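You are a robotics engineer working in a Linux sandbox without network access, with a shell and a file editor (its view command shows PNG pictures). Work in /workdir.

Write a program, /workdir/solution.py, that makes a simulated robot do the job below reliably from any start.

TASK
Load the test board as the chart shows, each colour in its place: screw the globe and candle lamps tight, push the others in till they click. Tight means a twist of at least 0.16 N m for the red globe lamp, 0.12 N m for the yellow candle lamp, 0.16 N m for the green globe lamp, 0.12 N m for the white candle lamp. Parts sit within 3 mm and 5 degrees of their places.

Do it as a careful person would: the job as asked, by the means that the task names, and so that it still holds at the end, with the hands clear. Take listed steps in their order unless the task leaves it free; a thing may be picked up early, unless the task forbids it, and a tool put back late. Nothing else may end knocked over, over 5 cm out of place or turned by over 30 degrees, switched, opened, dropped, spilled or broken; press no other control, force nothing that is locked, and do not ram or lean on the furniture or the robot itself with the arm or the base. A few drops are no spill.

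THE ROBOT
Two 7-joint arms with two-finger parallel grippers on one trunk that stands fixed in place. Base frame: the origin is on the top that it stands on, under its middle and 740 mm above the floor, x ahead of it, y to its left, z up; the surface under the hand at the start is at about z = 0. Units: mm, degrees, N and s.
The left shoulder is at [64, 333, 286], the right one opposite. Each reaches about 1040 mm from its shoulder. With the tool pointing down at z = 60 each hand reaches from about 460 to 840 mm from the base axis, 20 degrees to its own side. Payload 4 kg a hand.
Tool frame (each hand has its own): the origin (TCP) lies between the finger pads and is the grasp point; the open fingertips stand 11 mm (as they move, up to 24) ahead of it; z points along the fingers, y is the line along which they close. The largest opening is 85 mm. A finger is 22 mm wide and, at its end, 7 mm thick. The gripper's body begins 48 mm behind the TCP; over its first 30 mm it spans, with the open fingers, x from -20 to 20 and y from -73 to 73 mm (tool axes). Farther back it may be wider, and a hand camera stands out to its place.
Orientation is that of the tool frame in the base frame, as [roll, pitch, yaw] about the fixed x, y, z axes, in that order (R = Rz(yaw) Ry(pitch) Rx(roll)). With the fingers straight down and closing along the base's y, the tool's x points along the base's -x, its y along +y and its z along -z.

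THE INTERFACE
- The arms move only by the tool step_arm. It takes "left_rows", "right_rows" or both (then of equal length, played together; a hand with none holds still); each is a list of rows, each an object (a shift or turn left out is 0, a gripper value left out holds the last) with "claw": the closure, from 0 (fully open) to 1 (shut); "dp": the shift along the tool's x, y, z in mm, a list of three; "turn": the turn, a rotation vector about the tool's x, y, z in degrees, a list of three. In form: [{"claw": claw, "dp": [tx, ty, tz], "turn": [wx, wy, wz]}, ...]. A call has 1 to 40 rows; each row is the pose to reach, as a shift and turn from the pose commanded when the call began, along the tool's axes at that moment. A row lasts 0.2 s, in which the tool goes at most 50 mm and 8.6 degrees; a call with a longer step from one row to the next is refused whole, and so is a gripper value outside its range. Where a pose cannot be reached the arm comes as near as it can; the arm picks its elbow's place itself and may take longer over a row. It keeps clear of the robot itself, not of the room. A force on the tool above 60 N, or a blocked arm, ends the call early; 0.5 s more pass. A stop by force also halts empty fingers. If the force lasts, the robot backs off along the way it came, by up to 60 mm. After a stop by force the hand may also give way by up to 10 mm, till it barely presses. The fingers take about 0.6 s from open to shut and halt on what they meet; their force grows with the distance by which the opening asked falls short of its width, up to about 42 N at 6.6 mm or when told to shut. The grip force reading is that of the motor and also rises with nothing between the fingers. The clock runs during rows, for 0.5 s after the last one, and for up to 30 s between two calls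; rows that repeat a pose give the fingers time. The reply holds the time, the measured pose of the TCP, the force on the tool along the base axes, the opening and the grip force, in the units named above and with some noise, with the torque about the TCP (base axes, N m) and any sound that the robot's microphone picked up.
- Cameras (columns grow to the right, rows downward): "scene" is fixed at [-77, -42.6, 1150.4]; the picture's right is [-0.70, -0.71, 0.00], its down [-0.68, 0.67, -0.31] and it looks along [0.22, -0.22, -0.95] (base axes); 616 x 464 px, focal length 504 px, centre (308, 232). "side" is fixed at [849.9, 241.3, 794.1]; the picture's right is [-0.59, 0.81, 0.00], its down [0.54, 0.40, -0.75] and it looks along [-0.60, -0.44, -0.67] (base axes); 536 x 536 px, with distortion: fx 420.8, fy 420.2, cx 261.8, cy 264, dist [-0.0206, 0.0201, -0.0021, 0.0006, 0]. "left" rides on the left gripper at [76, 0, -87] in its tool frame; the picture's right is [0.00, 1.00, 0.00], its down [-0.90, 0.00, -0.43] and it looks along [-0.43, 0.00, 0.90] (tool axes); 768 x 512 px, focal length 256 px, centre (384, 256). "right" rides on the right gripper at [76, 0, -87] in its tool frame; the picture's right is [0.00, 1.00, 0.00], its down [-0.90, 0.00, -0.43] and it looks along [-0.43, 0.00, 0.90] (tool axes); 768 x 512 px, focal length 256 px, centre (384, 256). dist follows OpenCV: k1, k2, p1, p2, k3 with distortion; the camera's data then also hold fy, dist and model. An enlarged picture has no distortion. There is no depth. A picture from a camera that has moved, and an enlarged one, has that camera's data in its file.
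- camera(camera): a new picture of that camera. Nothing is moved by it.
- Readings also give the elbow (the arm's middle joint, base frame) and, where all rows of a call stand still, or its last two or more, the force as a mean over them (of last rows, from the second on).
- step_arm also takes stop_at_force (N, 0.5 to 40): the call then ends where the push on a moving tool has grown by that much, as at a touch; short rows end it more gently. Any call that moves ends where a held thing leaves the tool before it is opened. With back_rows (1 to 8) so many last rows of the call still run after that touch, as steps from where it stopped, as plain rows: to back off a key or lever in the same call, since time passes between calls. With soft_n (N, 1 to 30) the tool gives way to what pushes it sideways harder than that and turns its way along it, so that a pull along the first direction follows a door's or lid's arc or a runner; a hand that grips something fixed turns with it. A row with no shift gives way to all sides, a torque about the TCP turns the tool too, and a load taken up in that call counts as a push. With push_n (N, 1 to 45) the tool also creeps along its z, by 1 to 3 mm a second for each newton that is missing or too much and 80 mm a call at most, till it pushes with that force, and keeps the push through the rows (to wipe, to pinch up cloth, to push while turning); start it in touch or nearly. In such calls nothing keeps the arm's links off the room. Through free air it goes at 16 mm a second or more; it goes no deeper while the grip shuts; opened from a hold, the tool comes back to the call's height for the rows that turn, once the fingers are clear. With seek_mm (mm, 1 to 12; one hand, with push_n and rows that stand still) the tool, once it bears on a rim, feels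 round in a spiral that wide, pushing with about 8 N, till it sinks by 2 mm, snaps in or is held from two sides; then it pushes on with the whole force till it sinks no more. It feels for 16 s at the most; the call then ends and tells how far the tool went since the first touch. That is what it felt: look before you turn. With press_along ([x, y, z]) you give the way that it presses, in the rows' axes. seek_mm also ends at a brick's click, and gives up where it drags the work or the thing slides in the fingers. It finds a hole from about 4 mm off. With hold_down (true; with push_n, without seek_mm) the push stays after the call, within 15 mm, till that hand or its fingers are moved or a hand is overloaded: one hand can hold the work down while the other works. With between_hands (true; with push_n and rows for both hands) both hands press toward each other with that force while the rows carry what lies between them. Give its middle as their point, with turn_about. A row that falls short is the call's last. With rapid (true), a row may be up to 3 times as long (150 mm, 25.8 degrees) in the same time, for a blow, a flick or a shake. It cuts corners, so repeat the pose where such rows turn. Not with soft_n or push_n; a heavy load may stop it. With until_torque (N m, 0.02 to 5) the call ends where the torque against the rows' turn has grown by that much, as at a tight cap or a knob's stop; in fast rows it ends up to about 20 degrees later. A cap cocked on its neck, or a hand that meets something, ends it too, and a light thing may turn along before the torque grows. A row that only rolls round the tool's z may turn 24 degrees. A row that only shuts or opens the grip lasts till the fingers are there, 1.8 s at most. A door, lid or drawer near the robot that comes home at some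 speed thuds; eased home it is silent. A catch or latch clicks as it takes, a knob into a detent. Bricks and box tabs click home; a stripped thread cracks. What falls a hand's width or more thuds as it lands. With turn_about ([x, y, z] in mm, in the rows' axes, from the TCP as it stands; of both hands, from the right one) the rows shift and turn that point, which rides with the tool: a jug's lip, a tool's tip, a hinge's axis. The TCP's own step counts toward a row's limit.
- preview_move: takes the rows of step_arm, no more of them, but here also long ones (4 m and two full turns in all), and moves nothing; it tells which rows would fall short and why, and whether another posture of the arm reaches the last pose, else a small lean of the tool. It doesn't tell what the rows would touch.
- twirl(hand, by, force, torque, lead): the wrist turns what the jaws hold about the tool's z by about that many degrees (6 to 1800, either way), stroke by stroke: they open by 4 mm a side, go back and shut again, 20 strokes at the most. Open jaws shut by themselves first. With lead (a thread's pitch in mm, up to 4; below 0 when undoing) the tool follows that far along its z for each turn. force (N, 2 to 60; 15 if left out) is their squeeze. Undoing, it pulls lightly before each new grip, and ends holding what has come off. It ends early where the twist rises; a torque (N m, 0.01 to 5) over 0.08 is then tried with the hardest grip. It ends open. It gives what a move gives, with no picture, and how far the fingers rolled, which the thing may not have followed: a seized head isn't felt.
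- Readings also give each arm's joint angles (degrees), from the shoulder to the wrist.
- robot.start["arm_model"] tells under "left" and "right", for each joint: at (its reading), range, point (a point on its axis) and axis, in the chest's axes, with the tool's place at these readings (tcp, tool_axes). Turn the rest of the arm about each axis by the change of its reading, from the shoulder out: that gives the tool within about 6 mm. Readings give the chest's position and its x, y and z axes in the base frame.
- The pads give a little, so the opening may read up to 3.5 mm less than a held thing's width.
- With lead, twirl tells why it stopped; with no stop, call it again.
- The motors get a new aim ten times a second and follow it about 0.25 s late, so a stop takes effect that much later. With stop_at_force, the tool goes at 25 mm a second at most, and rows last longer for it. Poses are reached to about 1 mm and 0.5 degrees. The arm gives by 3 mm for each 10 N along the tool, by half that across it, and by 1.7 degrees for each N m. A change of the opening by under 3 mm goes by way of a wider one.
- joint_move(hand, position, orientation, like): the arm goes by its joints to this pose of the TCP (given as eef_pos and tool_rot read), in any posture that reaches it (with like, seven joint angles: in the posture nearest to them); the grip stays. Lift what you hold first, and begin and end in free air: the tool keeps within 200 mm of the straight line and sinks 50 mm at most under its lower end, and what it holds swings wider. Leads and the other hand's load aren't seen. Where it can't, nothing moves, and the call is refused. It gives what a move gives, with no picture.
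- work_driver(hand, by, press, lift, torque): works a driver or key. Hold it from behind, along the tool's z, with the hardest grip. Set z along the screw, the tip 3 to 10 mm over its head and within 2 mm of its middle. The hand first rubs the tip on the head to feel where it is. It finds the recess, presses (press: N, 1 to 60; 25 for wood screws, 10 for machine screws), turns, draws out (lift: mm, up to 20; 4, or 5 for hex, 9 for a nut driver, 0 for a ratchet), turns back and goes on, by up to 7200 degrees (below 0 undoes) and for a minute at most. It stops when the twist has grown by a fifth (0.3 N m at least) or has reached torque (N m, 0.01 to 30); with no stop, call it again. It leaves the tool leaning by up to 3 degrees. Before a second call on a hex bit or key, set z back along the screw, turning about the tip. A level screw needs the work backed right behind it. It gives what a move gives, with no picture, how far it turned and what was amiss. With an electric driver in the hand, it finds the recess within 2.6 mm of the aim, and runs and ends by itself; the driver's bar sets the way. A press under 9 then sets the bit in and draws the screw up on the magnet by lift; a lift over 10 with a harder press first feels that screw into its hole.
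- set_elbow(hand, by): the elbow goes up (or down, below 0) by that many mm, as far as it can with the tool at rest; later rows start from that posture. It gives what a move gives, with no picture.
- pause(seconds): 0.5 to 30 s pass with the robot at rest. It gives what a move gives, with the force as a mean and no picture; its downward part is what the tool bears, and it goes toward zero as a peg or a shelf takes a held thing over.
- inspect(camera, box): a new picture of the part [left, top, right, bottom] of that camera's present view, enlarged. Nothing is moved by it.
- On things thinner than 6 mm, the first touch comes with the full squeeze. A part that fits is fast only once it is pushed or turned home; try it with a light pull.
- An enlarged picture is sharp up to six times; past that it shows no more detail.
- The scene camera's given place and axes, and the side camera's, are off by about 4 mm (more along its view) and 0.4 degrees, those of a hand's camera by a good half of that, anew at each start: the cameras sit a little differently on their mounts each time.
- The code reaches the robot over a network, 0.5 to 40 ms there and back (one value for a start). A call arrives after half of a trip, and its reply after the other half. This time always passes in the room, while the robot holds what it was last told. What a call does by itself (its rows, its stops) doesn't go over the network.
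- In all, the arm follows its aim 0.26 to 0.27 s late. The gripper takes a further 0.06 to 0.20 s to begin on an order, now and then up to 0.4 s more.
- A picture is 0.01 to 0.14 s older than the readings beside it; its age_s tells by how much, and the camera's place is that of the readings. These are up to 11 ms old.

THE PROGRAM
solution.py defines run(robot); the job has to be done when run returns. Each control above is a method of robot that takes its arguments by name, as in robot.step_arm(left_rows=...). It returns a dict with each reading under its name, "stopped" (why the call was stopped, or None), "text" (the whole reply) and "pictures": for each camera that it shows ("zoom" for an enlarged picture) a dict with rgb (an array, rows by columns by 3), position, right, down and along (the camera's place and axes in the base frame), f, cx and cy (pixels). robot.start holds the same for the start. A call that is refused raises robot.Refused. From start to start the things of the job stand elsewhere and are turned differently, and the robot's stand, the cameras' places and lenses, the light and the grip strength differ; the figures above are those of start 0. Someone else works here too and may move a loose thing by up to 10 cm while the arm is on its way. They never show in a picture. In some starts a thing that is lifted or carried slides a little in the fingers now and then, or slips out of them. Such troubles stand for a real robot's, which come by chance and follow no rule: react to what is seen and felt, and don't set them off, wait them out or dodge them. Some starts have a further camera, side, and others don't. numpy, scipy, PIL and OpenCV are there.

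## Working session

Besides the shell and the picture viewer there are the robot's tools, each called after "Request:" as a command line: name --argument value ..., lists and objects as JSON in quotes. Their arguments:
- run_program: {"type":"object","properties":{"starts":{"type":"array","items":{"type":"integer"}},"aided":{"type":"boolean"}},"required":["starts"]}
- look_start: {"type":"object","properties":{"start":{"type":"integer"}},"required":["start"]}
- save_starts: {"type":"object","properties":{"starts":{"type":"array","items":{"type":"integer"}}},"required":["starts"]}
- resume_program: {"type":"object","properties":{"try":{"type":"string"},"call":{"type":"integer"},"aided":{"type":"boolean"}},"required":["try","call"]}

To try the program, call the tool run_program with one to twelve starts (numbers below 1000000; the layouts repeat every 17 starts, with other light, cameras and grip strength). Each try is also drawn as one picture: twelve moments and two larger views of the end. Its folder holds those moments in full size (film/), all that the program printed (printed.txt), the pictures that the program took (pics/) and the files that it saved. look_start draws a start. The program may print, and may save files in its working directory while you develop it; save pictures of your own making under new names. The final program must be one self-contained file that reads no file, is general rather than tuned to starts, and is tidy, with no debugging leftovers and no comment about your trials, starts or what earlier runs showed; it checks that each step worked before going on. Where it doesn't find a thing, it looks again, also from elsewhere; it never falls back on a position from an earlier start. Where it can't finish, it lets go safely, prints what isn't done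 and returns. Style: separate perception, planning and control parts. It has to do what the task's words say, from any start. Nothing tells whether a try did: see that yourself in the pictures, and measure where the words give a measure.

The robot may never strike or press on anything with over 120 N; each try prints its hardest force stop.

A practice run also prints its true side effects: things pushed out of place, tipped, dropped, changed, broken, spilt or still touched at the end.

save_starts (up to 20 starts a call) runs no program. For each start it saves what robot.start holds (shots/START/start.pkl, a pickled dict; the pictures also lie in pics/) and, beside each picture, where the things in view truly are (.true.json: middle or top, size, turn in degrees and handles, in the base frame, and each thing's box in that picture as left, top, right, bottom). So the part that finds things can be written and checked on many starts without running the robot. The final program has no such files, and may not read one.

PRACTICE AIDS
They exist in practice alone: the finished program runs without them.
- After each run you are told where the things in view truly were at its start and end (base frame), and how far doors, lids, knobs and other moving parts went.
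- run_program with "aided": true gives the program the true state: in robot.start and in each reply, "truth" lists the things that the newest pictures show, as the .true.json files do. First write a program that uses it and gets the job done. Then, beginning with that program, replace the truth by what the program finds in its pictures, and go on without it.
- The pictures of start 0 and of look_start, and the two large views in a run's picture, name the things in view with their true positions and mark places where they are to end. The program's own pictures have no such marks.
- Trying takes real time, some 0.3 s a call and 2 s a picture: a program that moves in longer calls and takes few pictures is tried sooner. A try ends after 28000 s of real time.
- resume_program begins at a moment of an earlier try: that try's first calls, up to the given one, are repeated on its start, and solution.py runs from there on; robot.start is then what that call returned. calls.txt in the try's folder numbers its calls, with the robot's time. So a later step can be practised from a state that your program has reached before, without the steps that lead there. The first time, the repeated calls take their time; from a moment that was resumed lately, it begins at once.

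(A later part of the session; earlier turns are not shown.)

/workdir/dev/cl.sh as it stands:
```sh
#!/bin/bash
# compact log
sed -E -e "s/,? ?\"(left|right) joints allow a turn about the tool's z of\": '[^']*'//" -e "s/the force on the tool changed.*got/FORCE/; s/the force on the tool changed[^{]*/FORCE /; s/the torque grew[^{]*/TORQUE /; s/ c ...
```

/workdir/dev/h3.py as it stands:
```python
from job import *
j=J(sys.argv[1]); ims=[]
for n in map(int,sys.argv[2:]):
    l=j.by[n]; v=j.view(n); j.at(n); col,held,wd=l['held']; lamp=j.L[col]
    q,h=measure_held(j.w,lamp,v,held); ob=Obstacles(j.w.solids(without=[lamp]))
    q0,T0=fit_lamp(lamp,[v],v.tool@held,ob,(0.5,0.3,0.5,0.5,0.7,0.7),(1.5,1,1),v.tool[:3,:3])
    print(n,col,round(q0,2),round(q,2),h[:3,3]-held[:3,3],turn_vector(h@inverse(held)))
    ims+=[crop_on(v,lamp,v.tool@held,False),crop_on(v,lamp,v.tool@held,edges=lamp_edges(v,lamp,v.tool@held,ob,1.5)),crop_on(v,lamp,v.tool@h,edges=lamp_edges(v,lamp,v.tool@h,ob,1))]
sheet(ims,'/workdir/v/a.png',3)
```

```bash
cd /workdir/dev; python h3.py 011_start16 571 573 436; ./cl.sh ../runs/011_start16/dev.txt | sed -n '/^\[559/,/^\[581/p' | cut -c1-170
```

```text
571 black 0.45 0.48 [4.3 0.  3. ] [-0.1  2.9 -0.2]
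573 black 0.35 0.47 [ 1.7 -0.  -2.8] [ 0.1 -0.4  0.2]
436 blue 0.36 0.44 [-0.2 -0.3  4. ] [0.1 2.3 0.1]
[559 974s] r 21 {} p [299.2, -6.8, 220.0] w 85.3 F [-0.2, -1.2, -0.5] Tz 0.02 
[562 976s] measure_lamp black 1 q 0.77 tip [141.3 270.4 0.3] tilt 0.0 yaw -59.1 ERR(0) [ 0.3 -0.6 -0.2] tilt 0 dyaw -0.1
[562 976s] plan_transfer right socket lean 36 w 12.4 open 34.4 at [ 6.3 -0. 86.6] cost 1.5
[562 976s] >> pick:black
[563 979s] r 8 {} p [143.7, 263.2, 143.9] w 34.0 F [0.2, 0.0, 0.0] Tz 0.03 
[564 979s] measure_lamp black 2 q 0.69 tip [141.2 270.5 0.2] tilt 0.0 yaw -59.0 ERR(0) [ 0.2 -0.5 -0.3] tilt 0 dyaw -0.0
[566 983s] r 15 {'stop_at_force': (4.0)} p [145.0, 265.7, 85.9] w 34.0 F [-0.8, -0.6, 0.7] Tz 0.01 
[567 983s] measure_lamp black 3 q 0.65 tip [141.2 270.6 0.1] tilt 0.0 yaw -59.0 ERR(0) [ 0.2 -0.4 -0.4] tilt 0 dyaw 0.0
[569 986s] r 1 {} p [144.1, 264.8, 86.4] w 12.0 F [0.8, 0.1, 0.3] Tz -0.01 
[570 987s] r 6 {'stop_at_force': np.int64(12)} p [144.2, 264.7, 107.3] w 12.0 F [-0.3, -0.7, -0.8] Tz 0.03 
[571 987s] measure_held black q 0.48 d [4.3 0. 3. ] [-0.1 2.9 -0.2] tip [138.5 274.8 21.1] tilt 2.9 yaw -59.0 ERR(0) [-1.5 2.4 0.5] tilt 1 dyaw -0.0
[571 987s] >> carry
[572 990s] >> plug_in
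[573 990s] measure_held black q 0.47 d [ 1.7 -0. -2.8] [ 0.1 -0.4 0.2] tip [250.1 149. 73.2] tilt 0.6 yaw -89.9 ERR(0) [0.3 2.4 2.7] tilt 3 dyaw 0.1
[578 996s] r 11 {'stop_at_force': (4.0)} p [248.5, 141.1, 123.0] w 12.0 F [-0.2, 0.1, 1.1] Tz -0.01 row 5: FORCE 
[578 996s] enter 11.6
[580 996s] measure_held black q 0.51 d [ 0.1 -0. -0. ] [ 0.1 -0.1 0.2] tip [247.9 149.1 58. ] tilt 0.2 yaw -90.0 ERR(0) [0.1 3.1 3.5] tilt 2 dyaw 0.0
[585 1002s] r 11 {'stop_at_force': (4.0)} p [249.7, 141.4, 122.9] w 12.0 F [-0.5, -0.5, 1.6] Tz -0.02 row 6: FORCE 
[585 1002s] enter 11.6
[586 1019s] r 4 {'push_n': (14.0), 'press_along': array([-0.6, 0. , 0.8]), 'seek_mm': np.int64(3)} p [250.6, 142.7, 120.8] w 12.0 F [-1.2, 2.3, 7.6] Tz -0.01 {'the right 
[588 1019s] measure_held black q 0.49 d [ 1.6 -0. -2.8] [ 0.1 -0.3 0.1] tip [250.2 148.2 56.7] tilt 0.5 yaw -90.5 ERR(0) [0.5 2.5 5.2] tilt 2 dyaw -0.5
[592 1023s] r 11 {'stop_at_force': (4.0)} p [249.5, 141.6, 126.4] w 12.0 F [-1.0, 0.6, 1.2] Tz -0.01 row 3: FORCE 
[592 1023s] enter 18.4
[594 1024s] measure_held black q 0.68 d [-0. 0. -0.] [-0.1 0.1 -0.1] tip [247.5 148.9 58. ] tilt 0.1 yaw -80.8 ERR(0) [-0.4 2.8 4.5] tilt 2 dyaw 0.2
[599 1029s] r 12 {'stop_at_force': (4.0)} p [248.6, 143.2, 126.0] w 12.0 F [0.2, 0.4, 0.7] Tz 0.0 row 4: FORCE 
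[599 1029s] enter 17.9
[601 1030s] measure_held black q 0.44 d [-3.2 -0. 5. ] [0.1 0.4 0.1] tip [248.1 150.5 52.1] tilt 0.7 yaw -98.7 ERR(0) [ 0.5 2. -0.4] tilt 2 dyaw 0.3
[606 1036s] r 12 {'stop_at_force': (4.0)} p [248.4, 142.9, 121.1] w 12.0 F [-0.1, -0.5, 0.8] Tz 0.01 row 8: FORCE 
[606 1036s] enter 7.1
[607 1054s] r 4 {'push_n': (14.0), 'press_along': array([-0.6, -0. , 0.8]), 'seek_mm': np.int64(4)} p [245.8, 142.4, 118.7] w 12.0 F [3.8, -0.3, 6.5] Tz 0.03 {'the right 
[609 1054s] measure_held black q 0.40 d [ 1.5 0. -2.8] [ 0. -0.6 0. ] tip [244.2 148.3 56.9] tilt 0.8 yaw -90.9 ERR(0) [ 0.3 2. -0.7] tilt 3 dyaw -0.9
[612 1059s] r 11 {'stop_at_force': (4.0)} p [249.0, 141.5, 123.9] w 12.0 F [-0.2, 0.3, 0.5] Tz -0.03 row 6: FORCE 
[612 1059s] enter 13.1
[613 1062s] r 4 {'push_n': (14.0), 'press_along': array([-0.6, -0. , 0.8]), 'seek_mm': np.int64(3)} p [249.6, 143.4, 118.2] w 12.0 F [0.2, 0.3, 0.7] Tz -0.03 row 4: it sa
[615 1063s] measure_held black q 0.37 d [ 0. -0. 0.] [0. 0. 0.1] tip [248.1 151.7 57.8] tilt 0.6 yaw -82.0 ERR(0) [ 0.3 3.2 -0.7] tilt 4 dyaw 0.0
[617 1066s] r 12 {'stop_at_force': (4.0)} p [248.1, 143.8, 123.2] w 12.0 F [0.0, 1.1, 1.2] Tz 0.03 row 7: FORCE 
[617 1066s] enter 12.4
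[618 1069s] r 4 {'push_n': (14.0), 'press_along': array([-0.6, -0. , 0.8]), 'seek_mm': np.int64(3)} p [249.1, 145.9, 117.3] w 12.0 F [-0.2, 0.7, 1.7] Tz 0.05 row 4: it sa
[620 1070s] measure_held black q 0.34 d [0. 0. 0.] [-0.1 -0.8 -0.2] tip [249.4 154.7 57.5] tilt 0.4 yaw -98.2 ERR(0) [ 0.7 4.9 -1. ] tilt 6 dyaw -0.2
[625 1076s] r 12 {'stop_at_force': (4.0)} p [250.9, 141.1, 124.8] w 12.0 F [-1.3, -0.6, 1.0] Tz 0.0 row 6: FORCE 
[625 1076s] enter 14.1
[626 1093s] r 4 {'push_n': (14.0), 'press_along': array([-0.6, -0. , 0.8]), 'seek_mm': np.int64(3)} p [250.1, 142.7, 122.9] w 12.0 F [-2.0, -0.2, 8.1] Tz -0.02 {'the righ
[628 1094s] measure_held black q 0.45 d [-12. 0. -9.1] [ -0.2 -10.6 -0.3] tip [253.9 135.8 55.5] tilt 11.0 yaw -72.1 ERR(0) [-0.5 -0.2 -2.9] tilt 11 dyaw -0.1
[632 1099s] r 11 {'stop_at_force': (4.0)} p [246.6, 140.8, 121.6] w 12.0 F [0.5, 0.4, 1.2] Tz -0.01 row 6: FORCE 
[632 1099s] enter 11.9
[633 1116s] r 4 {'push_n': (14.0), 'press_along': array([-0.7, 0. , 0.7]), 'seek_mm': np.int64(3)} p [246.8, 142.3, 119.0] w 12.0 F [1.1, -0.9, 6.2] Tz 0.09 {'the right t
[634 1117s] PRINT Setback: the black tube lamp did not click in.
[634 1117s] >> recover
[634 1117s] >> set_down
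[634 1117s] >> carry
[636 1120s] measure_held black q 0.47 d [-0.6 0. -4.1] [ 0.1 -0.6 0. ] tip [143.4 269.6 42.6] tilt 0.7 yaw -59.1 ERR(0) [ 0.8 -1. -1.9] tilt 6 dyaw -1.1
[641 1126s] r 11 {'stop_at_force': (2.5)} p [145.1, 262.9, 78.2] w 12.0 F [0.6, 0.3, 1.0] Tz 0.0 row 10: FORCE 
[642 1127s] r 1 {} p [145.1, 262.9, 78.1] w 24.6 F [-0.2, -0.3, 0.2] Tz -0.02 
[645 1134s] set_elbow {'right hand out of reach, approached as far as the arm can': 'row 1'}
[645 1134s] >> examine:black
[646 1137s] r 7 {} p [273.1, 252.8, 160.2] w 85.4 F [1.2, 0.6, -1.1] Tz 0.01 
[648 1137s] presence black -0.12 tip [141.2 270.6 0.1] tilt 0.0 yaw -59.0 ERR(0) [-2.8 4.6 -0.4] tilt 0 dyaw 0.0
[648 1137s] measure_lamp black 1 q 0.69 tip [143.5 265.6 -0.4] tilt 0.0 yaw -58.3 ERR(0) [-0.5 -0.4 -0.9] tilt 0 dyaw 0.7
[648 1137s] plan_transfer right socket lean 12 w 12.4 open 34.4 at [ 2.2 0. 88.4] cost 1.3
[648 1137s] >> pick:black
[649 1144s] r 29 {} p [142.6, 263.8, 143.3] w 34.7 F [0.5, -0.4, 0.2] Tz 0.01 
[650 1144s] measure_lamp black 2 q 0.71 tip [144. 265.8 0.3] tilt 0.0 yaw -58.3 ERR(0) [ 0. -0.2 -0.2] tilt 0 dyaw 0.7
[652 1148s] r 14 {'stop_at_force': (4.0)} p [145.6, 264.1, 88.2] w 34.7 F [-0.1, 0.1, -0.2] Tz -0.01 
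[653 1148s] measure_lamp black 3 q 0.69 tip [144. 265.8 0.3] tilt 0.0 yaw -58.5 ERR(0) [ 0. -0.2 -0.2] tilt 0 dyaw 0.5
[654 1150s] r 1 {} p [145.0, 263.9, 87.9] w 11.9 F [0.1, -0.3, -1.1] Tz -0.03 
[655 1151s] r 6 {'stop_at_force': np.int64(12)} p [145.2, 263.7, 109.7] w 11.9 F [0.6, -0.7, 0.6] Tz 0.02 
[656 1151s] measure_held black q 0.56 d [-0.1 0.2 -0.2] [-0.2 0.2 -0. ] tip [143.5 265.7 22. ] tilt 0.3 yaw -58.0 ERR(0) [-0.3 -0.1 0.5] tilt 0 dyaw 0.0
[656 1151s] >> carry
[657 1158s] >> plug_in
[658 1158s] measure_held black q 0.77 d [-0.4 -0.2 0. ] [ 0. -0.4 -0. ] tip [249.6 148.2 66.5] tilt 0.2 yaw 89.6 ERR(0) [-0.3 0.4 0. ] tilt 0 dyaw 0.6
[663 1164s] r 12 {'stop_at_force': (4.0)} p [249.5, 152.6, 122.1] w 11.9 F [1.1, 0.6, 0.5] Tz 0.02 row 9: FORCE 
[663 1164s] enter 6.4
[665 1165s] measure_held black q 0.78 d [ 0. -0.1 0. ] [ 0.1 -0. 0. ] tip [250.3 149.7 58.5] tilt 0.2 yaw 90.1 ERR(0) [-0.5 -0.4 0. ] tilt 0 dyaw 0.1
[670 1171s] r 11 {'stop_at_force': (4.0)} p [248.9, 152.6, 116.3] w 11.9 F [0.7, -0.8, -0.1] Tz 0.02 row 11: FORCE {'heard': 'snap'}
[670 1171s] enter 0.6
[671 1172s] r 4 {'push_n': (14.0), 'press_along': array([ 0.2, -0. , 1. ])} p [249.0, 152.7, 116.3] w 11.9 F [-1.3, -6.1, 15.3] Tz -0.02 
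[672 1174s] r 1 {} p [248.9, 152.6, 116.2] w 25.4 F [-0.3, -0.8, -0.2] Tz -0.01 
[672 1174s] >> confirm:black
[674 1175s] stands_there black True tip [249. 150. 28.] tilt 0.0 yaw 90.0 ERR(0) [ 0. -0. -0.5] tilt 0 dyaw -0.0
[674 1175s] >> examine:purple
[675 1177s] r 5 {} p [393.8, 245.2, 158.3] w 85.2 F [0.3, -1.2, 0.9] Tz 0.01 
[678 1181s] r 18 {} p [142.7, 147.6, 159.9] w 85.2 F [0.6, 0.0, 0.6] Tz 0.04 
[679 1181s] measure_lamp purple 2 q 0.71 tip [144.7 370.2 0.4] tilt 0.0 yaw 109.6 ERR(0) [-0.3 0.2 0.4] tilt 0 dyaw -0.4
[679 1181s] find_plug purple 11.6 tip [144.7 370.2 0.4] tilt 0.0 yaw 108.2 ERR(0) [-0.3 0.2 0.4] tilt 0 dyaw -1.8
[679 1181s] plan_transfer right socket lean 36 w 16.4 open 38.4 at [-4.4 -4.4 54.6] cost 2.2
[679 1181s] >> pick:purple
[680 1186s] r 21 {} p [146.3, 215.6, 160.2] w 39.0 F [-0.3, -0.8, -0.4] Tz -0.01 {'right hand out of reach,': 'row 10 (row 10: the arm would meet the other arm; short by 
[680 1186s] PRINT Setback: the arm fell short of a pose.
[680 1186s] >> recover
[681 1187s] r 9 {} p [146.1, 216.1, 162.8] w 39.0 F [0.0, 0.4, -0.3] Tz 0.02 {'right hand out of reach,': 'row 1 (row 1: the arm would meet the other arm; short by 18.0 m
[682 1193s] swing_to right [ 185. -546.7 460. ]
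[682 1193s] >> examine:purple
[683 1199s] r 25 {} p [138.8, 105.1, 160.2] w 84.6 F [0.3, 0.5, -0.1] Tz -0.01 
[686 1202s] r 9 {} p [392.1, 243.5, 160.8] w 84.6 F [0.1, -0.4, -0.5] Tz 0.01 
[687 1202s] measure_lamp purple 2 q 0.73 tip [144.6 370. 0.9] tilt 0.0 yaw 108.4 ERR(0) [-0.4 -0. 0.9] tilt 0 dyaw -1.6
[687 1202s] find_plug purple 12.3 tip [144.6 370. 0.9] tilt 0.0 yaw 109.3 ERR(0) [-0.4 -0. 0.9] tilt 0 dyaw -0.7
[687 1202s] plan_transfer right socket lean 24 w 16.4 open 31.4 at [-3.7 -2.2 50.7] cost 1.8
[688 1204s] set_elbow {'right hand out of reach, approached as far as the arm can': 'row 1'}
[688 1204s] >> pick:purple
[689 1208s] r 16 {} p [159.2, 362.7, 162.9] w 31.2 F [0.1, 0.3, -0.5] Tz -0.01 {'right hand out of reach,': "row 13 (row 13: the arm would meet the robot's body; short by
[689 1208s] PRINT Setback: the arm fell short of a pose.
[689 1208s] >> recover
[691 1218s] swing_to right [ 184.7 -546.8 460.2]
[691 1218s] >> examine:purple
[692 1224s] r 25 {} p [138.2, 104.8, 160.6] w 85.1 F [-0.9, 0.8, 0.9] Tz -0.02 
[695 1228s] r 9 {} p [392.0, 244.7, 162.7] w 85.1 F [0.5, -0.4, 0.1] Tz 0.0 
[696 1228s] measure_lamp purple 2 q 0.73 tip [144.6 370.2 0.7] tilt 0.0 yaw 109.3 ERR(0) [-0.4 0.2 0.7] tilt 0 dyaw -0.7
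[696 1228s] find_plug purple 11.3 tip [144.6 370.2 0.7] tilt 0.0 yaw 109.7 ERR(0) [-0.4 0.2 0.7] tilt 0 dyaw -0.3
[696 1228s] plan_transfer right socket lean 24 w 16.4 open 38.4 at [-3. -3. 55.7] cost 1.6
[697 1231s] set_elbow {'right hand out of reach, approached as far as the arm can': 'row 1'}
[697 1231s] >> pick:purple
[698 1234s] r 15 {} p [151.8, 365.9, 97.4] w 38.6 F [0.5, -0.1, -0.6] Tz -0.02 {'right hand out of reach,': "row 15 (row 15: the arm would meet the robot's body; short by
[699 1234s] measure_lamp purple 3 q 0.72 tip [144.6 370.1 0.7] tilt 0.0 yaw 109.7 ERR(0) [-0.4 0.1 0.7] tilt 0 dyaw -0.3
[701 1238s] r 12 {'stop_at_force': (4.0)} p [148.7, 368.1, 55.3] w 38.6 F [-0.4, 0.1, 0.4] Tz -0.02 
[702 1238s] measure_lamp purple 4 q 0.70 tip [144.6 370.2 0.7] tilt 0.0 yaw 109.7 ERR(0) [-0.4 0.2 0.7] tilt 0 dyaw -0.3
[705 1242s] r 1 {} p [147.1, 368.0, 55.6] w 16.5 F [-0.1, 0.1, 0.4] Tz 0.0 
[706 1243s] r 6 {'stop_at_force': np.int64(12)} p [147.5, 367.6, 76.3] w 16.5 F [-0.3, 0.0, 0.1] Tz 0.0 
[707 1243s] measure_held purple q 0.70 d [ 0.2 -0.3 -0.1] [ 0.2 0.3 -0.2] tip [144.9 369.3 21.7] tilt 0.5 yaw 109.7 ERR(0) [0.7 0.2 0.7] tilt 1 dyaw -0.3
[707 1243s] >> carry
[709 1252s] >> plug_in
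[710 1252s] measure_held purple q 0.66 d [-0.1 -0. 0.1] [-0. -0.1 -0. ] tip [247.8 -30.1 65.6] tilt 0.3 yaw -89.9 ERR(0) [-0.3 0. 0.6] tilt 0 dyaw 0.1
[715 1258s] r 11 {'stop_at_force': (4.0)} p [246.5, -27.8, 83.8] w 16.5 F [1.0, -1.1, -0.2] Tz 0.05 row 10: FORCE {'heard': 'snap'}
[715 1258s] enter 1.1
[716 1259s] r 4 {'push_n': (14.0), 'press_along': array([ 0.4, -0. , 0.9])} p [246.5, -27.6, 83.7] w 16.5 F [-0.9, -4.6, 12.9] Tz -0.03 
[717 1261s] r 1 {} p [246.5, -27.6, 83.7] w 28.5 F [0.9, -0.3, -0.7] Tz -0.02 
[717 1261s] >> confirm:purple
[719 1262s] stands_there purple True tip [249. -30. 28.] tilt 0.0 yaw -90.0 ERR(0) [-0. -0. 0.] tilt 0 dyaw -0.0
[719 1262s] >> check_board
[720 1267s] r 18 {} p [233.6, -27.3, 159.2] w 84.8 F [-0.1, -0.2, 0.0] Tz 0.03 
[722 1271s] PRINT All lamps are in their sockets.
[722 1271s] END
```

View /workdir/v/a.png

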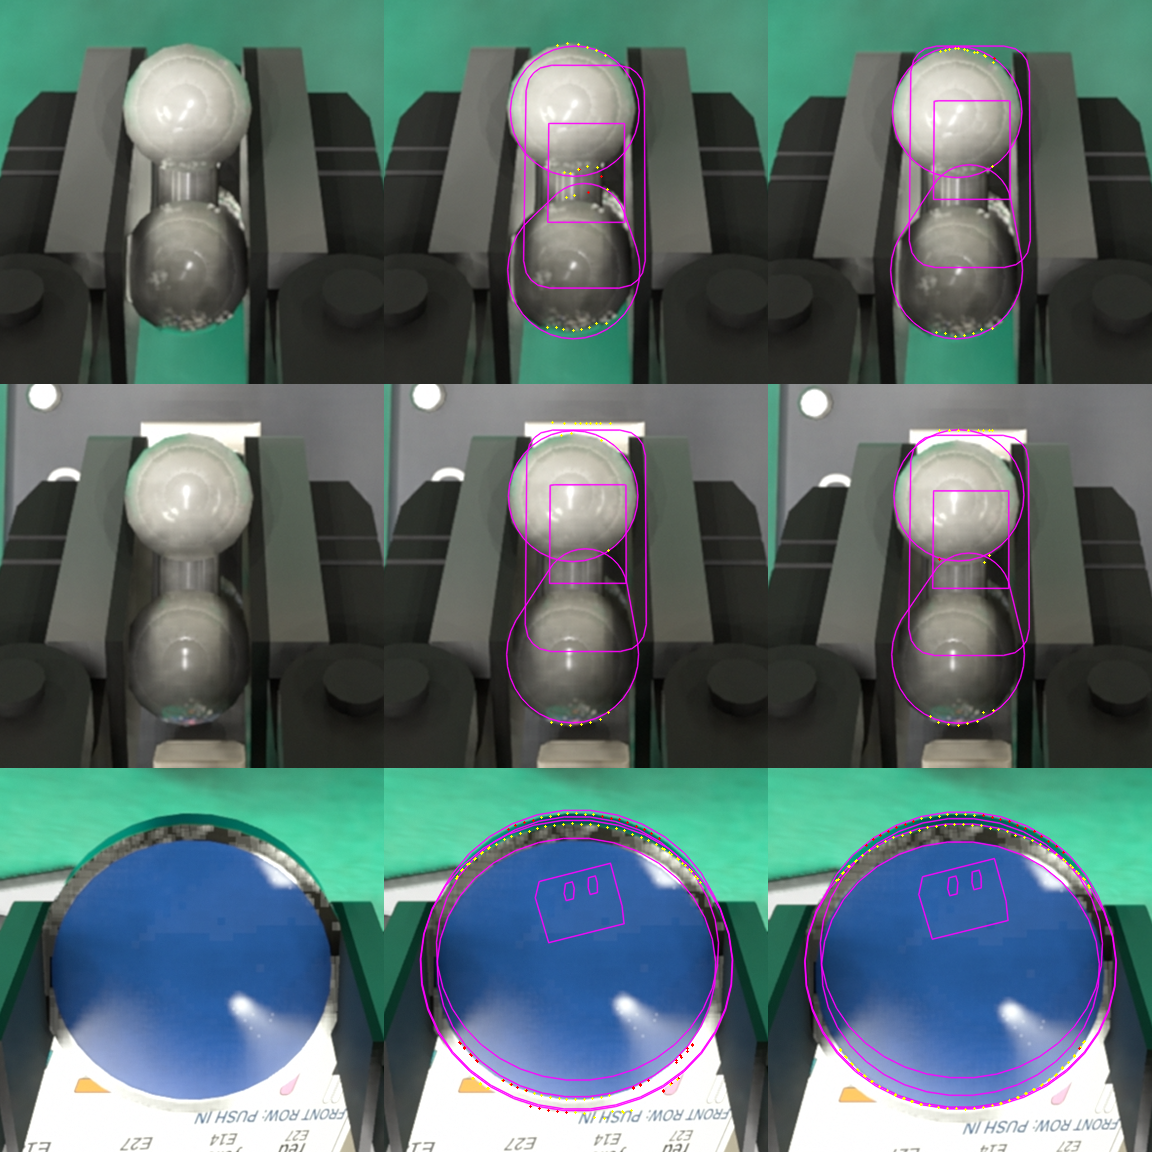

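```bash
cd /workdir && wc -l src/*.py && ls dev bak runs | head -120 && cat dev/build.sh
```

```text
   172 src/00_base.py
   216 src/10_shapes.py
    77 src/15_world.py
   124 src/20_view.py
   183 src/22_search.py
   188 src/24_fit.py
    88 src/26_lamps.py
    60 src/28_measure.py
    14 src/40_head.py
   102 src/41_arm.py
   102 src/42_route.py
    70 src/44_looks.py
   146 src/46_grasps.py
   100 src/48_sockets.py
   174 src/60_control.py
   212 src/70_scout.py
   255 src/74_loader.py
    43 src/78_run.py
  2326 total
bak:
src_0105
src_0150
src_0300

dev:
board0.npy
brief.sh
build.sh
c1.py
c2.py
cl.sh
data.py
ed.py
f1.py
f2.py
g1.py
g2.py
g3.py
g4.py
h1.py
h2.py
h3.py
h4.py
job.py
k1.py
k2.py
k3.py
k4.py
m1.py
p1.py
p2.py
p3.py
p4.py
p5.py
p6.py
pp.sh
s1.py
sol.py
t1.py
t2.py
t3.py
t4.py
tail_log.py
tail_probe.py
tail_quiet.py
tail_survey.py
two.sh
undefined.py
vw.py
xlib.py

runs:
002_start0
004_start0
005_start0
006_start0
007_start0
008_start1
008_start3
008_start5
008_start6
009_start1
009_start11
009_start12
009_start14
009_start15
009_start16
009_start3
009_start4
009_start5
009_start6
009_start8
009_start9
010_start0
011_start1
011_start11
011_start16
011_start4
012_start16
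#!/bin/bash
# usage: dev/build.sh [dev tail files]
cd /workdir; cat src/*.py "$@" > solution.py; cat src/*.py > dev/sol.py; python -c "import ast;ast.parse(open('/workdir/solution.py').read())"; wc -l solution.py
```

```bash
cd /workdir && cat src/00_base.py src/10_shapes.py src/15_world.py
```

```text
"""Loads a lamp test board as its chart shows, with two arms and their hand cameras.

Parts of this file: geometry and the shapes of things, perception, planning, control, the job.
Lengths are in mm, angles in degrees, and a pose is a 4 x 4 matrix in the robot's base frame.
"""
import collections
import contextlib
import copy
import functools
import heapq
import itertools
from dataclasses import dataclass, field, replace

import cv2
import numpy as np
from scipy import ndimage
from scipy.optimize import least_squares
from scipy.spatial import ConvexHull
from scipy.spatial.transform import Rotation

# ======================================================================================
# Geometry
# ======================================================================================

X_AXIS, Y_AXIS, UP = np.eye(3)
SIDES = ("left", "right")


def first(pair):
    return pair[0]


def norm(v):
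    return np.linalg.norm(v, axis=-1)


def unit(v):
    return v / np.maximum(norm(v), 1e-9)[..., None]


def wrap(angle, period=360.0):
    return (angle + period / 2) % period - period / 2


def heading(v):
    return np.degrees(np.arctan2(v[..., 1], v[..., 0]))


def angle_between(a, b):
    return np.degrees(np.arccos(np.clip((unit(a) * unit(b)).sum(-1), -1, 1)))


def pose(position=(0, 0, 0), axes=np.eye(3)):
    result = np.eye(4)
    result[:3, :3], result[:3, 3] = axes, position
    return result


def turn(vector, about=(0, 0, 0)):
    """The turn by a rotation vector about a point."""
    axes = cv2.Rodrigues(np.radians(np.asarray(vector, float)))[0]
    return pose(about - axes @ about, axes)


def turn_vector(T):
    return Rotation.from_matrix(T[:3, :3]).as_rotvec(degrees=True)


def swing(a, b):
    """Rotation vector of the smallest turn that takes direction a to b."""
    axis = np.cross(a, b)
    return unit(axis if norm(axis) > 1e-9 else np.cross(a, (0.3, 0.5, 0.8))) * angle_between(a, b)


def flat_pose(x, y, yaw=0.0, z=0.0):
    return pose((x, y, z)) @ turn(UP * yaw)


def raised(T, height):
    return pose(UP * height) @ T


def inverse(T):
    return pose(-T[:3, 3] @ T[:3, :3], T[:3, :3].T)


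def place(T, points):
    """Points given in the frame T (or in each of a stack of frames), in the outer frame."""
    points = np.asarray(points, float)
    shift = T[..., :3, 3]
    return points @ np.swapaxes(T[..., :3, :3], -1, -2) + (shift if points.ndim == 1 else shift[..., None, :])


def grid(*axes):
    return np.stack(np.meshgrid(*axes, indexing="ij"), -1).reshape(-1, len(axes)).astype(float)


def spaced(low, high, step):
    return np.linspace(low, high, int(np.ceil((high - low) / step)) + 1)


@dataclass(eq=False)
class Solid:
    """A box or a cylinder along its z, grown all round by a radius."""
    pose: np.ndarray
    half: tuple
    radius: float = 0.0
    round: bool = False

    def moved(self, T):
        return Solid(T @ self.pose, self.half, self.radius, self.round)

    def distance(self, points):
        local = np.abs((points - self.pose[:3, 3]) @ self.pose[:3, :3])
        if self.round:
            beyond = np.stack([norm(local[..., :2]) - self.half[0], local[..., 2] - self.half[2]], -1)
        else:
            beyond = local - self.half
        return norm(np.maximum(beyond, 0)) + np.minimum(beyond.max(-1), 0) - self.radius

    def corners(self):
        """Points whose convex hull is the solid, or a little more."""
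        if self.round or self.radius:
            around = np.radians(np.arange(0, 360, 22.5))
            r, h = self.half[0] + self.radius, self.half[2] + 0.7 * self.radius
            return place(self.pose, [(r * np.cos(a), r * np.sin(a), z) for a in around for z in (-h, h)])
        return place(self.pose, grid(*[(-h, h) for h in self.half]))


def box(x, y, z):
    """The box between two bounds on each axis."""
    bounds = np.array([x, y, z], float)
    return Solid(pose(bounds.mean(1)), tuple(np.ptp(bounds, axis=1) / 2))


def cylinder(radius, z, x=0.0, y=0.0):
    return Solid(pose((x, y, np.mean(z))), (radius, radius, np.ptp(z) / 2), round=True)


def rod(a, b, radius):
    along = np.subtract(b, a)
    return Solid(pose(np.add(a, b) / 2) @ turn(swing(UP, along)), (0, 0, norm(along) / 2), radius)


class Obstacles:
    """A set of solids that tells how far points are from them."""

    def __init__(self, solids):
        self.solids = list(solids)
        centres = np.array([s.pose[:3, 3] for s in self.solids]).reshape(-1, 3)
        reach = np.array([np.abs(s.pose[:3, :3]) @ s.half + s.radius for s in self.solids]).reshape(-1, 3)
        self.low, self.high = centres - reach, centres + reach

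    def distance(self, points, limit=30.0):
        """The distance of each point from the nearest solid, up to a limit."""
        flat = points.reshape(-1, 3)
        result = np.full(len(flat), float(limit))
        x, y, z = np.ascontiguousarray(flat.T)
        near = (self.low - limit < flat.max(0)).all(1) & (self.high + limit > flat.min(0)).all(1)
        for i in np.flatnonzero(near):
            low, high = self.low[i] - limit, self.high[i] + limit
            close = np.flatnonzero((z < high[2]) & (y > low[1]) & (y < high[1]) & (x > low[0]) & (x < high[0]))
            if len(close):
                result[close] = np.minimum(result[close], self.solids[i].distance(flat[close]))
        return result.reshape(points.shape[:-1])

    def hides(self, eye, points):
        """Whether a solid lies between an eye (or each of a column of eyes) and each of the points."""
        shares = np.linspace(0, 1, 60)[1:-1, None] ** 1.5
        return (self.distance(points[..., None, :] + shares * (eye - points)[..., None, :], 1.0) < 0).any(-1)


# ======================================================================================
# The shapes of the lamps, of the things around them and of the robot's hands
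# ======================================================================================

@dataclass(eq=False)
class Piece:
    """A convex piece of a lamp. Its finish is a colour's name, or "own" for the lamp's colour."""
    finish: str
    corners: np.ndarray
    solids: list

    def hull(self):
        return ConvexHull(self.corners)

    def contains(self, points):
        return (points @ self.hull.equations[:, :3].T + self.hull.equations[:, 3]).max(1) < 0


def lathed(finish, profile, x=0.0):
    """A round piece, given by (height, radius) pairs."""
    around = np.radians(np.arange(0, 360, 10))
    corners = np.array([(x + r * np.cos(a), r * np.sin(a), z) for z, r in profile for a in around])
    heights, radii = np.transpose(profile)
    cuts = spaced(heights[0], heights[-1], 9.0 if np.ptp(radii) > 5 else 100.0)
    solids = [cylinder(np.interp(np.linspace(a, b, 5), heights, radii).max(), (a, b), x)
              for a, b in zip(cuts, cuts[1:])]
    return Piece(finish, corners, solids)


def block(finish, length, width, heights, x=0.0, rounding=0.0):
    solid = box((x - length / 2, x + length / 2), (-width / 2, width / 2), heights)
    outward = unit(grid(*[(0, 1, 2)] * 3)[1:]) if rounding else np.zeros((1, 3))
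    corners = (solid.half + rounding * (outward - 1)) * grid(*[(-1, 1)] * 3)[:, None]
    return Piece(finish, place(solid.pose, corners.reshape(-1, 3)), [solid])


@dataclass(eq=False)
class Hold:
    """Where the jaws can close on a lamp."""
    width: float
    heights: tuple              # along the lamp, the best first
    directions: tuple = ()      # from the lamp's x, where its shape sets them
    flat: bool = False          # whether the jaws turn the lamp until its flats lie on them
    cost: float = 0.0


@dataclass(eq=False)
class Kind:
    """A type of lamp. Its frame starts at the tip of its base: z runs to its top, x along its plug."""
    name: str
    colours: tuple
    pieces: list
    holds: list
    socket_top: float
    socket_half: tuple      # outer half sizes of the socket, across and along the board
    lead: float = 0.0       # of its thread; 0 for a lamp that is pushed in
    tight: float = 0.0      # the least twist that counts as tight, N m
    plug_top: float = 0.0   # of a round lamp whose turn shows only in its plug
    lying_tilt: float = 90.0
    steady: bool = False    # whether it stays standing when it is put down

    def corners(self):
        return np.vstack([piece.corners for piece in self.pieces])

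    def length(self):
        return self.corners[:, 2].max()

    def heart(self):
        """The middle of the largest piece that has the lamp's colour."""
        own = max((p.corners for p in self.pieces if p.finish == "own"), key=lambda c: np.ptp(c, axis=0).prod())
        return UP * (0.6 * own[:, 2].min() + 0.4 * own[:, 2].max())

    def solids(self):
        return [solid for piece in self.pieces for solid in piece.solids]

    def surface(self):
        """Points spread evenly over its surface, with the outward direction and the finish at each."""
        random, parts = np.random.default_rng(0), []
        for piece in self.pieces:
            triangles = piece.corners[piece.hull.simplices]
            areas = norm(np.cross(triangles[:, 1] - triangles[:, 0], triangles[:, 2] - triangles[:, 0])) / 2
            picked = random.choice(len(areas), int(areas.sum() / 2), p=areas / areas.sum())
            points = np.einsum("nk,nkj->nj", random.dirichlet((1, 1, 1), len(picked)), triangles[picked])
            normals = piece.hull.equations[picked, :3]
            bare = ~np.any([other.contains(points + 0.5 * normals) for other in self.pieces], axis=0)
            parts.append((points[bare], normals[bare], np.full(bare.sum(), piece.finish, object)))
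        points, normals, finishes = map(np.concatenate, zip(*parts))
        picked, distance = [], np.full(len(points), np.inf)
        while len(picked) < 160:
            picked.append(distance.argmax())
            distance = np.minimum(distance, norm(points - points[picked[-1]]))
        return points[picked], normals[picked], finishes[picked]

    def skin(self):
        """Points for collision checks."""
        return np.vstack([self.surface[0], self.corners[::7]])


GLOBE = Kind(
    "globe", ("red", "green"),
    [lathed("metal", [(0, 4.5), (1.5, 5.5), (4, 9), (7, 12), (8.5, 13), (26, 13)]),
     lathed("own", [(26, 13), (32, 13.7)]),
     lathed("own", [(32, 13.7), (40, 15.5)]),
     lathed("own", [(40, 15.5), (47, 19)]),
     lathed("own", [(47, 19), (55, 22.7), (59.5, 24), (64, 24.2), (69.5, 23), (74.5, 20.9), (79.5, 17.5),
                    (85, 11.3), (87.3, 5.5), (88, 0.1)])],
    holds=[Hold(48.5, (63.5,))], socket_top=50.0, socket_half=(21, 21), lead=3.6, tight=0.16, lying_tilt=78.0)
CANDLE = Kind(
    "candle", ("yellow", "white"),
    [lathed("metal", [(0, 3), (3, 4.3), (6, 6.3), (8, 6.9), (23, 6.9)]),
     lathed("own", [(23, 8.2), (29, 10.3)]),
     lathed("own", [(29, 10.3), (37, 15), (44, 17), (50, 17.5), (58, 17), (66, 15.2), (75, 12.2), (84.3, 8.4),
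                    (91.2, 4.8), (93.6, 3.1), (94.5, 0.5)])],
    holds=[Hold(34.5, (51,))], socket_top=49.0, socket_half=(15, 15), lead=2.8, tight=0.12, lying_tilt=96.0)
TUBE = Kind(
    "tube", ("black", "teal"),
    [block("own", 15.6, 12.3, (0, 16)), block("own", 32, 17.6, (16, 36.5), rounding=3.8)]
    + [lathed("white", [(36.3, 6.05), (95, 6.05), (98, 5.3), (100.2, 3.1), (101, 0.1)], x) for x in (-7.2, 7.2)],
    holds=[Hold(12.4, (78, 60), (90, 270), flat=True), Hold(27, (78, 60), (0, 180), cost=0.5),
           Hold(32.4, (33,), (0, 180), flat=True, cost=0.5)],
    socket_top=43.5, socket_half=(12, 19), lying_tilt=93.0, steady=True)
CAPSULE = Kind(
    "capsule", ("pink", "purple"),
    [block("white", 13, 5, (0, 12.5)), lathed("white", [(12.5, 8.4), (24, 8.4)]),
     lathed("own", [(24, 8), (50, 8), (53.5, 7.3), (56.2, 5.2), (57.6, 2.6), (58, 0.1)])],
    holds=[Hold(16.4, (41, 46))], socket_top=40.6, socket_half=(9, 13), plug_top=12.0)
SPOT = Kind(
    "spot", ("blue", "orange"),
    [block("metal", 1.6, 1.6, (0, 7), x) for x in (-2.65, 2.65)]
    + [block("white", 15.6, 9.8, (7.4, 18)), lathed("mirror", [(17.8, 9.3), (25.6, 16.9), (34, 21.4), (39.5, 24)]),
       lathed("own", [(39.5, 25.1), (46.4, 25.1)]), lathed("metal", [(46.4, 25), (47, 25)]),
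       lathed("own", [(47, 22.3), (47.1, 22.3)])],
    holds=[Hold(48.3, (43.5,), tuple(range(15, 360, 30)), flat=True)],
    socket_top=43.0, socket_half=(11, 14), plug_top=17.0, lying_tilt=64.0)
KINDS = (GLOBE, CANDLE, SPOT, CAPSULE, TUBE)
TWIN = {a: b for kind in KINDS for a, b in (kind.colours, kind.colours[::-1])}     # the other colour of the same kind

# The board's frame: x from its front row to its back row, y to the left along the rows.
BOARD_HALF, BOARD_TOP = (80.0, 187.5), 22.0
SEAT_HEIGHT = 28.0      # of the tip of a lamp that is home
THREAD_TURNS = 3.0      # from where a thread takes to where it is home
SOCKETS = ([(kind, -38.0, 150.0 - 60 * i) for i, kind in enumerate((TUBE, CAPSULE, SPOT, CAPSULE, SPOT, TUBE))]
           + [(kind, 38.0, 126.0 - 84 * i) for i, kind in enumerate((GLOBE, CANDLE, GLOBE, CANDLE))])
BOARD_SOLIDS = [box((-BOARD_HALF[0], BOARD_HALF[0]), (-BOARD_HALF[1], BOARD_HALF[1]), (0, BOARD_TOP))]
SOCKET_SOLIDS = [cylinder(k.socket_half[0], (BOARD_TOP, k.socket_top), x, y) if k.lead else
                 box((x - k.socket_half[0], x + k.socket_half[0]), (y - k.socket_half[1], y + k.socket_half[1]),
                     (BOARD_TOP, k.socket_top)) for k, x, y in SOCKETS]

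# The chart is an A3 sheet on a slanted stand. On the sheet x runs up the slope and y to the left.
SHEET = pose((-97, 0, 0)) @ turn(Y_AXIS * -60)
SHEET_X, SHEET_Y = (8.0, 305.0), (-210.0, 210.0)
CHART_SOLIDS = [box((-2, 308), SHEET_Y, (-70, 1)).moved(SHEET), box((-15, 105), SHEET_Y, (0, 140))]
CHART_CELLS = ([({TUBE: 86.0, CAPSULE: 102.0, SPOT: 107.0}[kind], y * 1.067) for kind, _, y in SOCKETS[:6]]
               + [(221.0, y * 1.067) for _, _, y in SOCKETS[6:]])      # the drawing for each socket

CARRIER_HALF, CARRIER_TOP = (66.0, 92.0), 6.0
CARRIER_HOLDERS = ((37, -60, 20), (37, 0, 14), (37, 60, 20), (-34, -35, 14), (-34, 35, 14))
CARRIER_SOLIDS = ([box((-66, 66), (-92, 92), (0, CARRIER_TOP))]
                  + [box((x - r, x + r), (y - r, y + r), (0, 25)) for x, y, r in CARRIER_HOLDERS])
CRATE_HALF, CRATE_TOP = (85.0, 130.0), 90.0
CRATE_SOLIDS = [box((-85, 85), (-130, 130), (0, CRATE_TOP))]

# The trunk's post stands at the origin. The bench has a low back board, and walls may stand beside it.
POST_SOLIDS = [cylinder(51, (0, 38)), box((-46, 46), (-32, 32), (30, 58)), cylinder(30, (50, 90)),
               box((-115, 67), (-31, 31), (83, 104)), rod((-3, 0, 100), (-180, 0, 500), 24)]
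BENCH_X, BENCH_HALF_WIDTH = (-100.0, 725.0), 650.0

PAD_HALF_WIDTH, PAD_LENGTH, FULL_OPENING = 11.0, 37.5, 85.0
HAND_CAMERA = pose((76, 0, -87), np.array([(0, 1, 0), (-0.9026, 0, -0.4304), (-0.4304, 0, 0.9026)]).T)
HAND_PICTURE, HAND_FOCAL = np.array([768, 512]), 256.0


def fingertip(opening):
    """How far the fingertips stand ahead of the TCP."""
    return np.sqrt(57.0 ** 2 - (opening / 2 - 4.5) ** 2) - 32.3


def hand_parts(opening):
    """The hand as prisms in the tool frame: (x bounds, outline in y and z). The two pads come first."""
    t, h = fingertip(opening), opening / 2
    finger = [(11.0, [(h, t), (h + 7, t), (h + 7, t - PAD_LENGTH), (h, t - PAD_LENGTH)]),
              (8.0, [(h + 7, t - 5), (h + 13, t - 8), (h + 14, t - 38), (h + 7, t - 38)]),
              (19.5, [(h + 1, t - 39), (h + 13, t - 39), (19, -88), (7, -88)]),
              (14.0, [(h + 7, t - 38), (h + 20, t - 40), (h + 32, t - 52), (68 + h / 8, -68 - h / 5),
                      (64, -100), (30, -100)])]
    parts = [((-x, x), np.multiply(outline, (side, 1))) for x, outline in finger for side in (1, -1)]
    for x, y, z in (((-20, 20), 36, (-50, -80)), ((-39, 39), 39, (-75, -140)), ((-62, -39), 20, (-80, -125))):
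        parts.append((x, np.array([(-y, z[0]), (y, z[0]), (y, z[1]), (-y, z[1])], float)))
    return parts


@functools.lru_cache(maxsize=None)
def hand_points(opening):
    """Points on the surface of the hand, its camera and the wrist, for collision checks."""
    mounts = [((58, 96), 18, (-76, -116)), ((39, 60), 12, (-100, -135)), ((35, 80), 47, (-138, -180))]
    mounts = [(x, np.array([(-y, z[0]), (y, z[0]), (y, z[1]), (-y, z[1])], float)) for x, y, z in mounts]
    points = []
    for i, (x, outline) in enumerate(hand_parts(opening) + mounts):
        step = 6.0 if i < 4 else 13.0
        rim = np.vstack([np.linspace(a, b, int(norm(b - a) / step) + 1, endpoint=False)
                         for a, b in zip(outline, np.roll(outline, -1, 0))])
        face = [p for p in grid(*[spaced(a, b, step) for a, b in zip(outline.min(0), outline.max(0))])
                if cv2.pointPolygonTest(outline.astype(np.float32), tuple(p), True) > 3]
        points += [(a, *p) for a in spaced(*x, step + 2) for p in rim] + [(a, *p) for a in x for p in face]
    around = np.radians(np.arange(0, 360, 24))
    points += [(45 * np.cos(a), 45 * np.sin(a), -z) for a in around for z in range(140, 270, 20)]
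    return np.array(points)


@dataclass(eq=False)
class Lamp:
    kind: Kind
    colour: str
    pose: np.ndarray = None     # None while its place is not known
    last_seen: np.ndarray = None
    socket: int = None
    threaded: bool = False      # whether its thread has taken in its socket
    felt_home: bool = False     # whether it has clicked in or got tight
    done: bool = False
    tries: int = 0

    def __str__(self):
        return f"{self.colour} {self.kind.name} lamp"

    @property
    def points(self):
        return place(self.pose, self.kind.surface[0][:40])

    def lose(self, position=None):
        """Forgets its pose, and keeps the place near which to look for it."""
        self.last_seen = place(self.pose, self.kind.heart) if position is None else position
        self.pose, self.threaded, self.done = None, False, False


def stands(T):
    return T[2, 2] > 0.99


def straightened(T, about):
    """A pose that is nearly upright made exactly so; any other pose as it is."""
    return turn(swing(T[:3, 2], UP), place(T, about)) @ T if stands(T) else T


@dataclass(eq=False)
class World:
    """What is known about the things on the bench."""
    columns: list               # the solids on which the arms stand
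    board: np.ndarray = None
    chart: np.ndarray = None
    crate: np.ndarray = None
    carriers: list = field(default_factory=list)
    lamps: list = field(default_factory=lambda: [Lamp(k, colour) for k in KINDS for colour in k.colours])

    def seat(self, lamp):
        """The pose of a lamp that is home in its socket."""
        _, x, y = SOCKETS[lamp.socket]
        return self.board @ flat_pose(x, y, 90, SEAT_HEIGHT)

    def twin(self, lamp):
        return next(other for other in self.lamps if other.colour == TWIN[lamp.colour])

    def height_in_socket(self, lamp):
        """How far a lamp that stands in its own socket is above its seat; None if it is elsewhere."""
        offset = lamp.pose[:3, 3] - self.seat(lamp)[:3, 3]
        inside = norm(offset[:2]) < 5 and lamp.pose[2, 3] < lamp.kind.socket_top - 4 and lamp.pose[2, 2] > 0.97
        return offset[2] if inside else None

    def solids(self, without=(), socket=None, board=True):
        """All solids on the bench, leaving out some lamps, the socket with a number, or the whole board."""
        sockets = [solid for i, solid in enumerate(SOCKET_SOLIDS) if i != socket]
        things = [(self.board if board else None, BOARD_SOLIDS + sockets)]
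        things += [(self.chart, CHART_SOLIDS), (self.crate, CRATE_SOLIDS)]
        things += [(carrier, CARRIER_SOLIDS) for carrier in self.carriers]
        things += [(lamp.pose, lamp.kind.solids) for lamp in self.lamps if lamp not in without]
        return POST_SOLIDS + [solid.moved(T) for T, solids in things if T is not None for solid in solids]

    def surroundings(self):
        """The bench itself, the space beyond its left end, and space in which things not yet found may be."""
        solids = [box((-500, 1500), (-2000, 2000), (-100, 0)), box((BENCH_X[1], 800), (-2000, 2000), (0, 100))]
        if self.board is not None:
            solids.append(box((-500, 1500), self.board[1, 3] + BENCH_HALF_WIDTH + np.array([50, 500]), (0, 1500)))
        if self.chart is None:
            solids.append(box((440, 800), (-2000, 2000), (0, 270)))
        return solids
```

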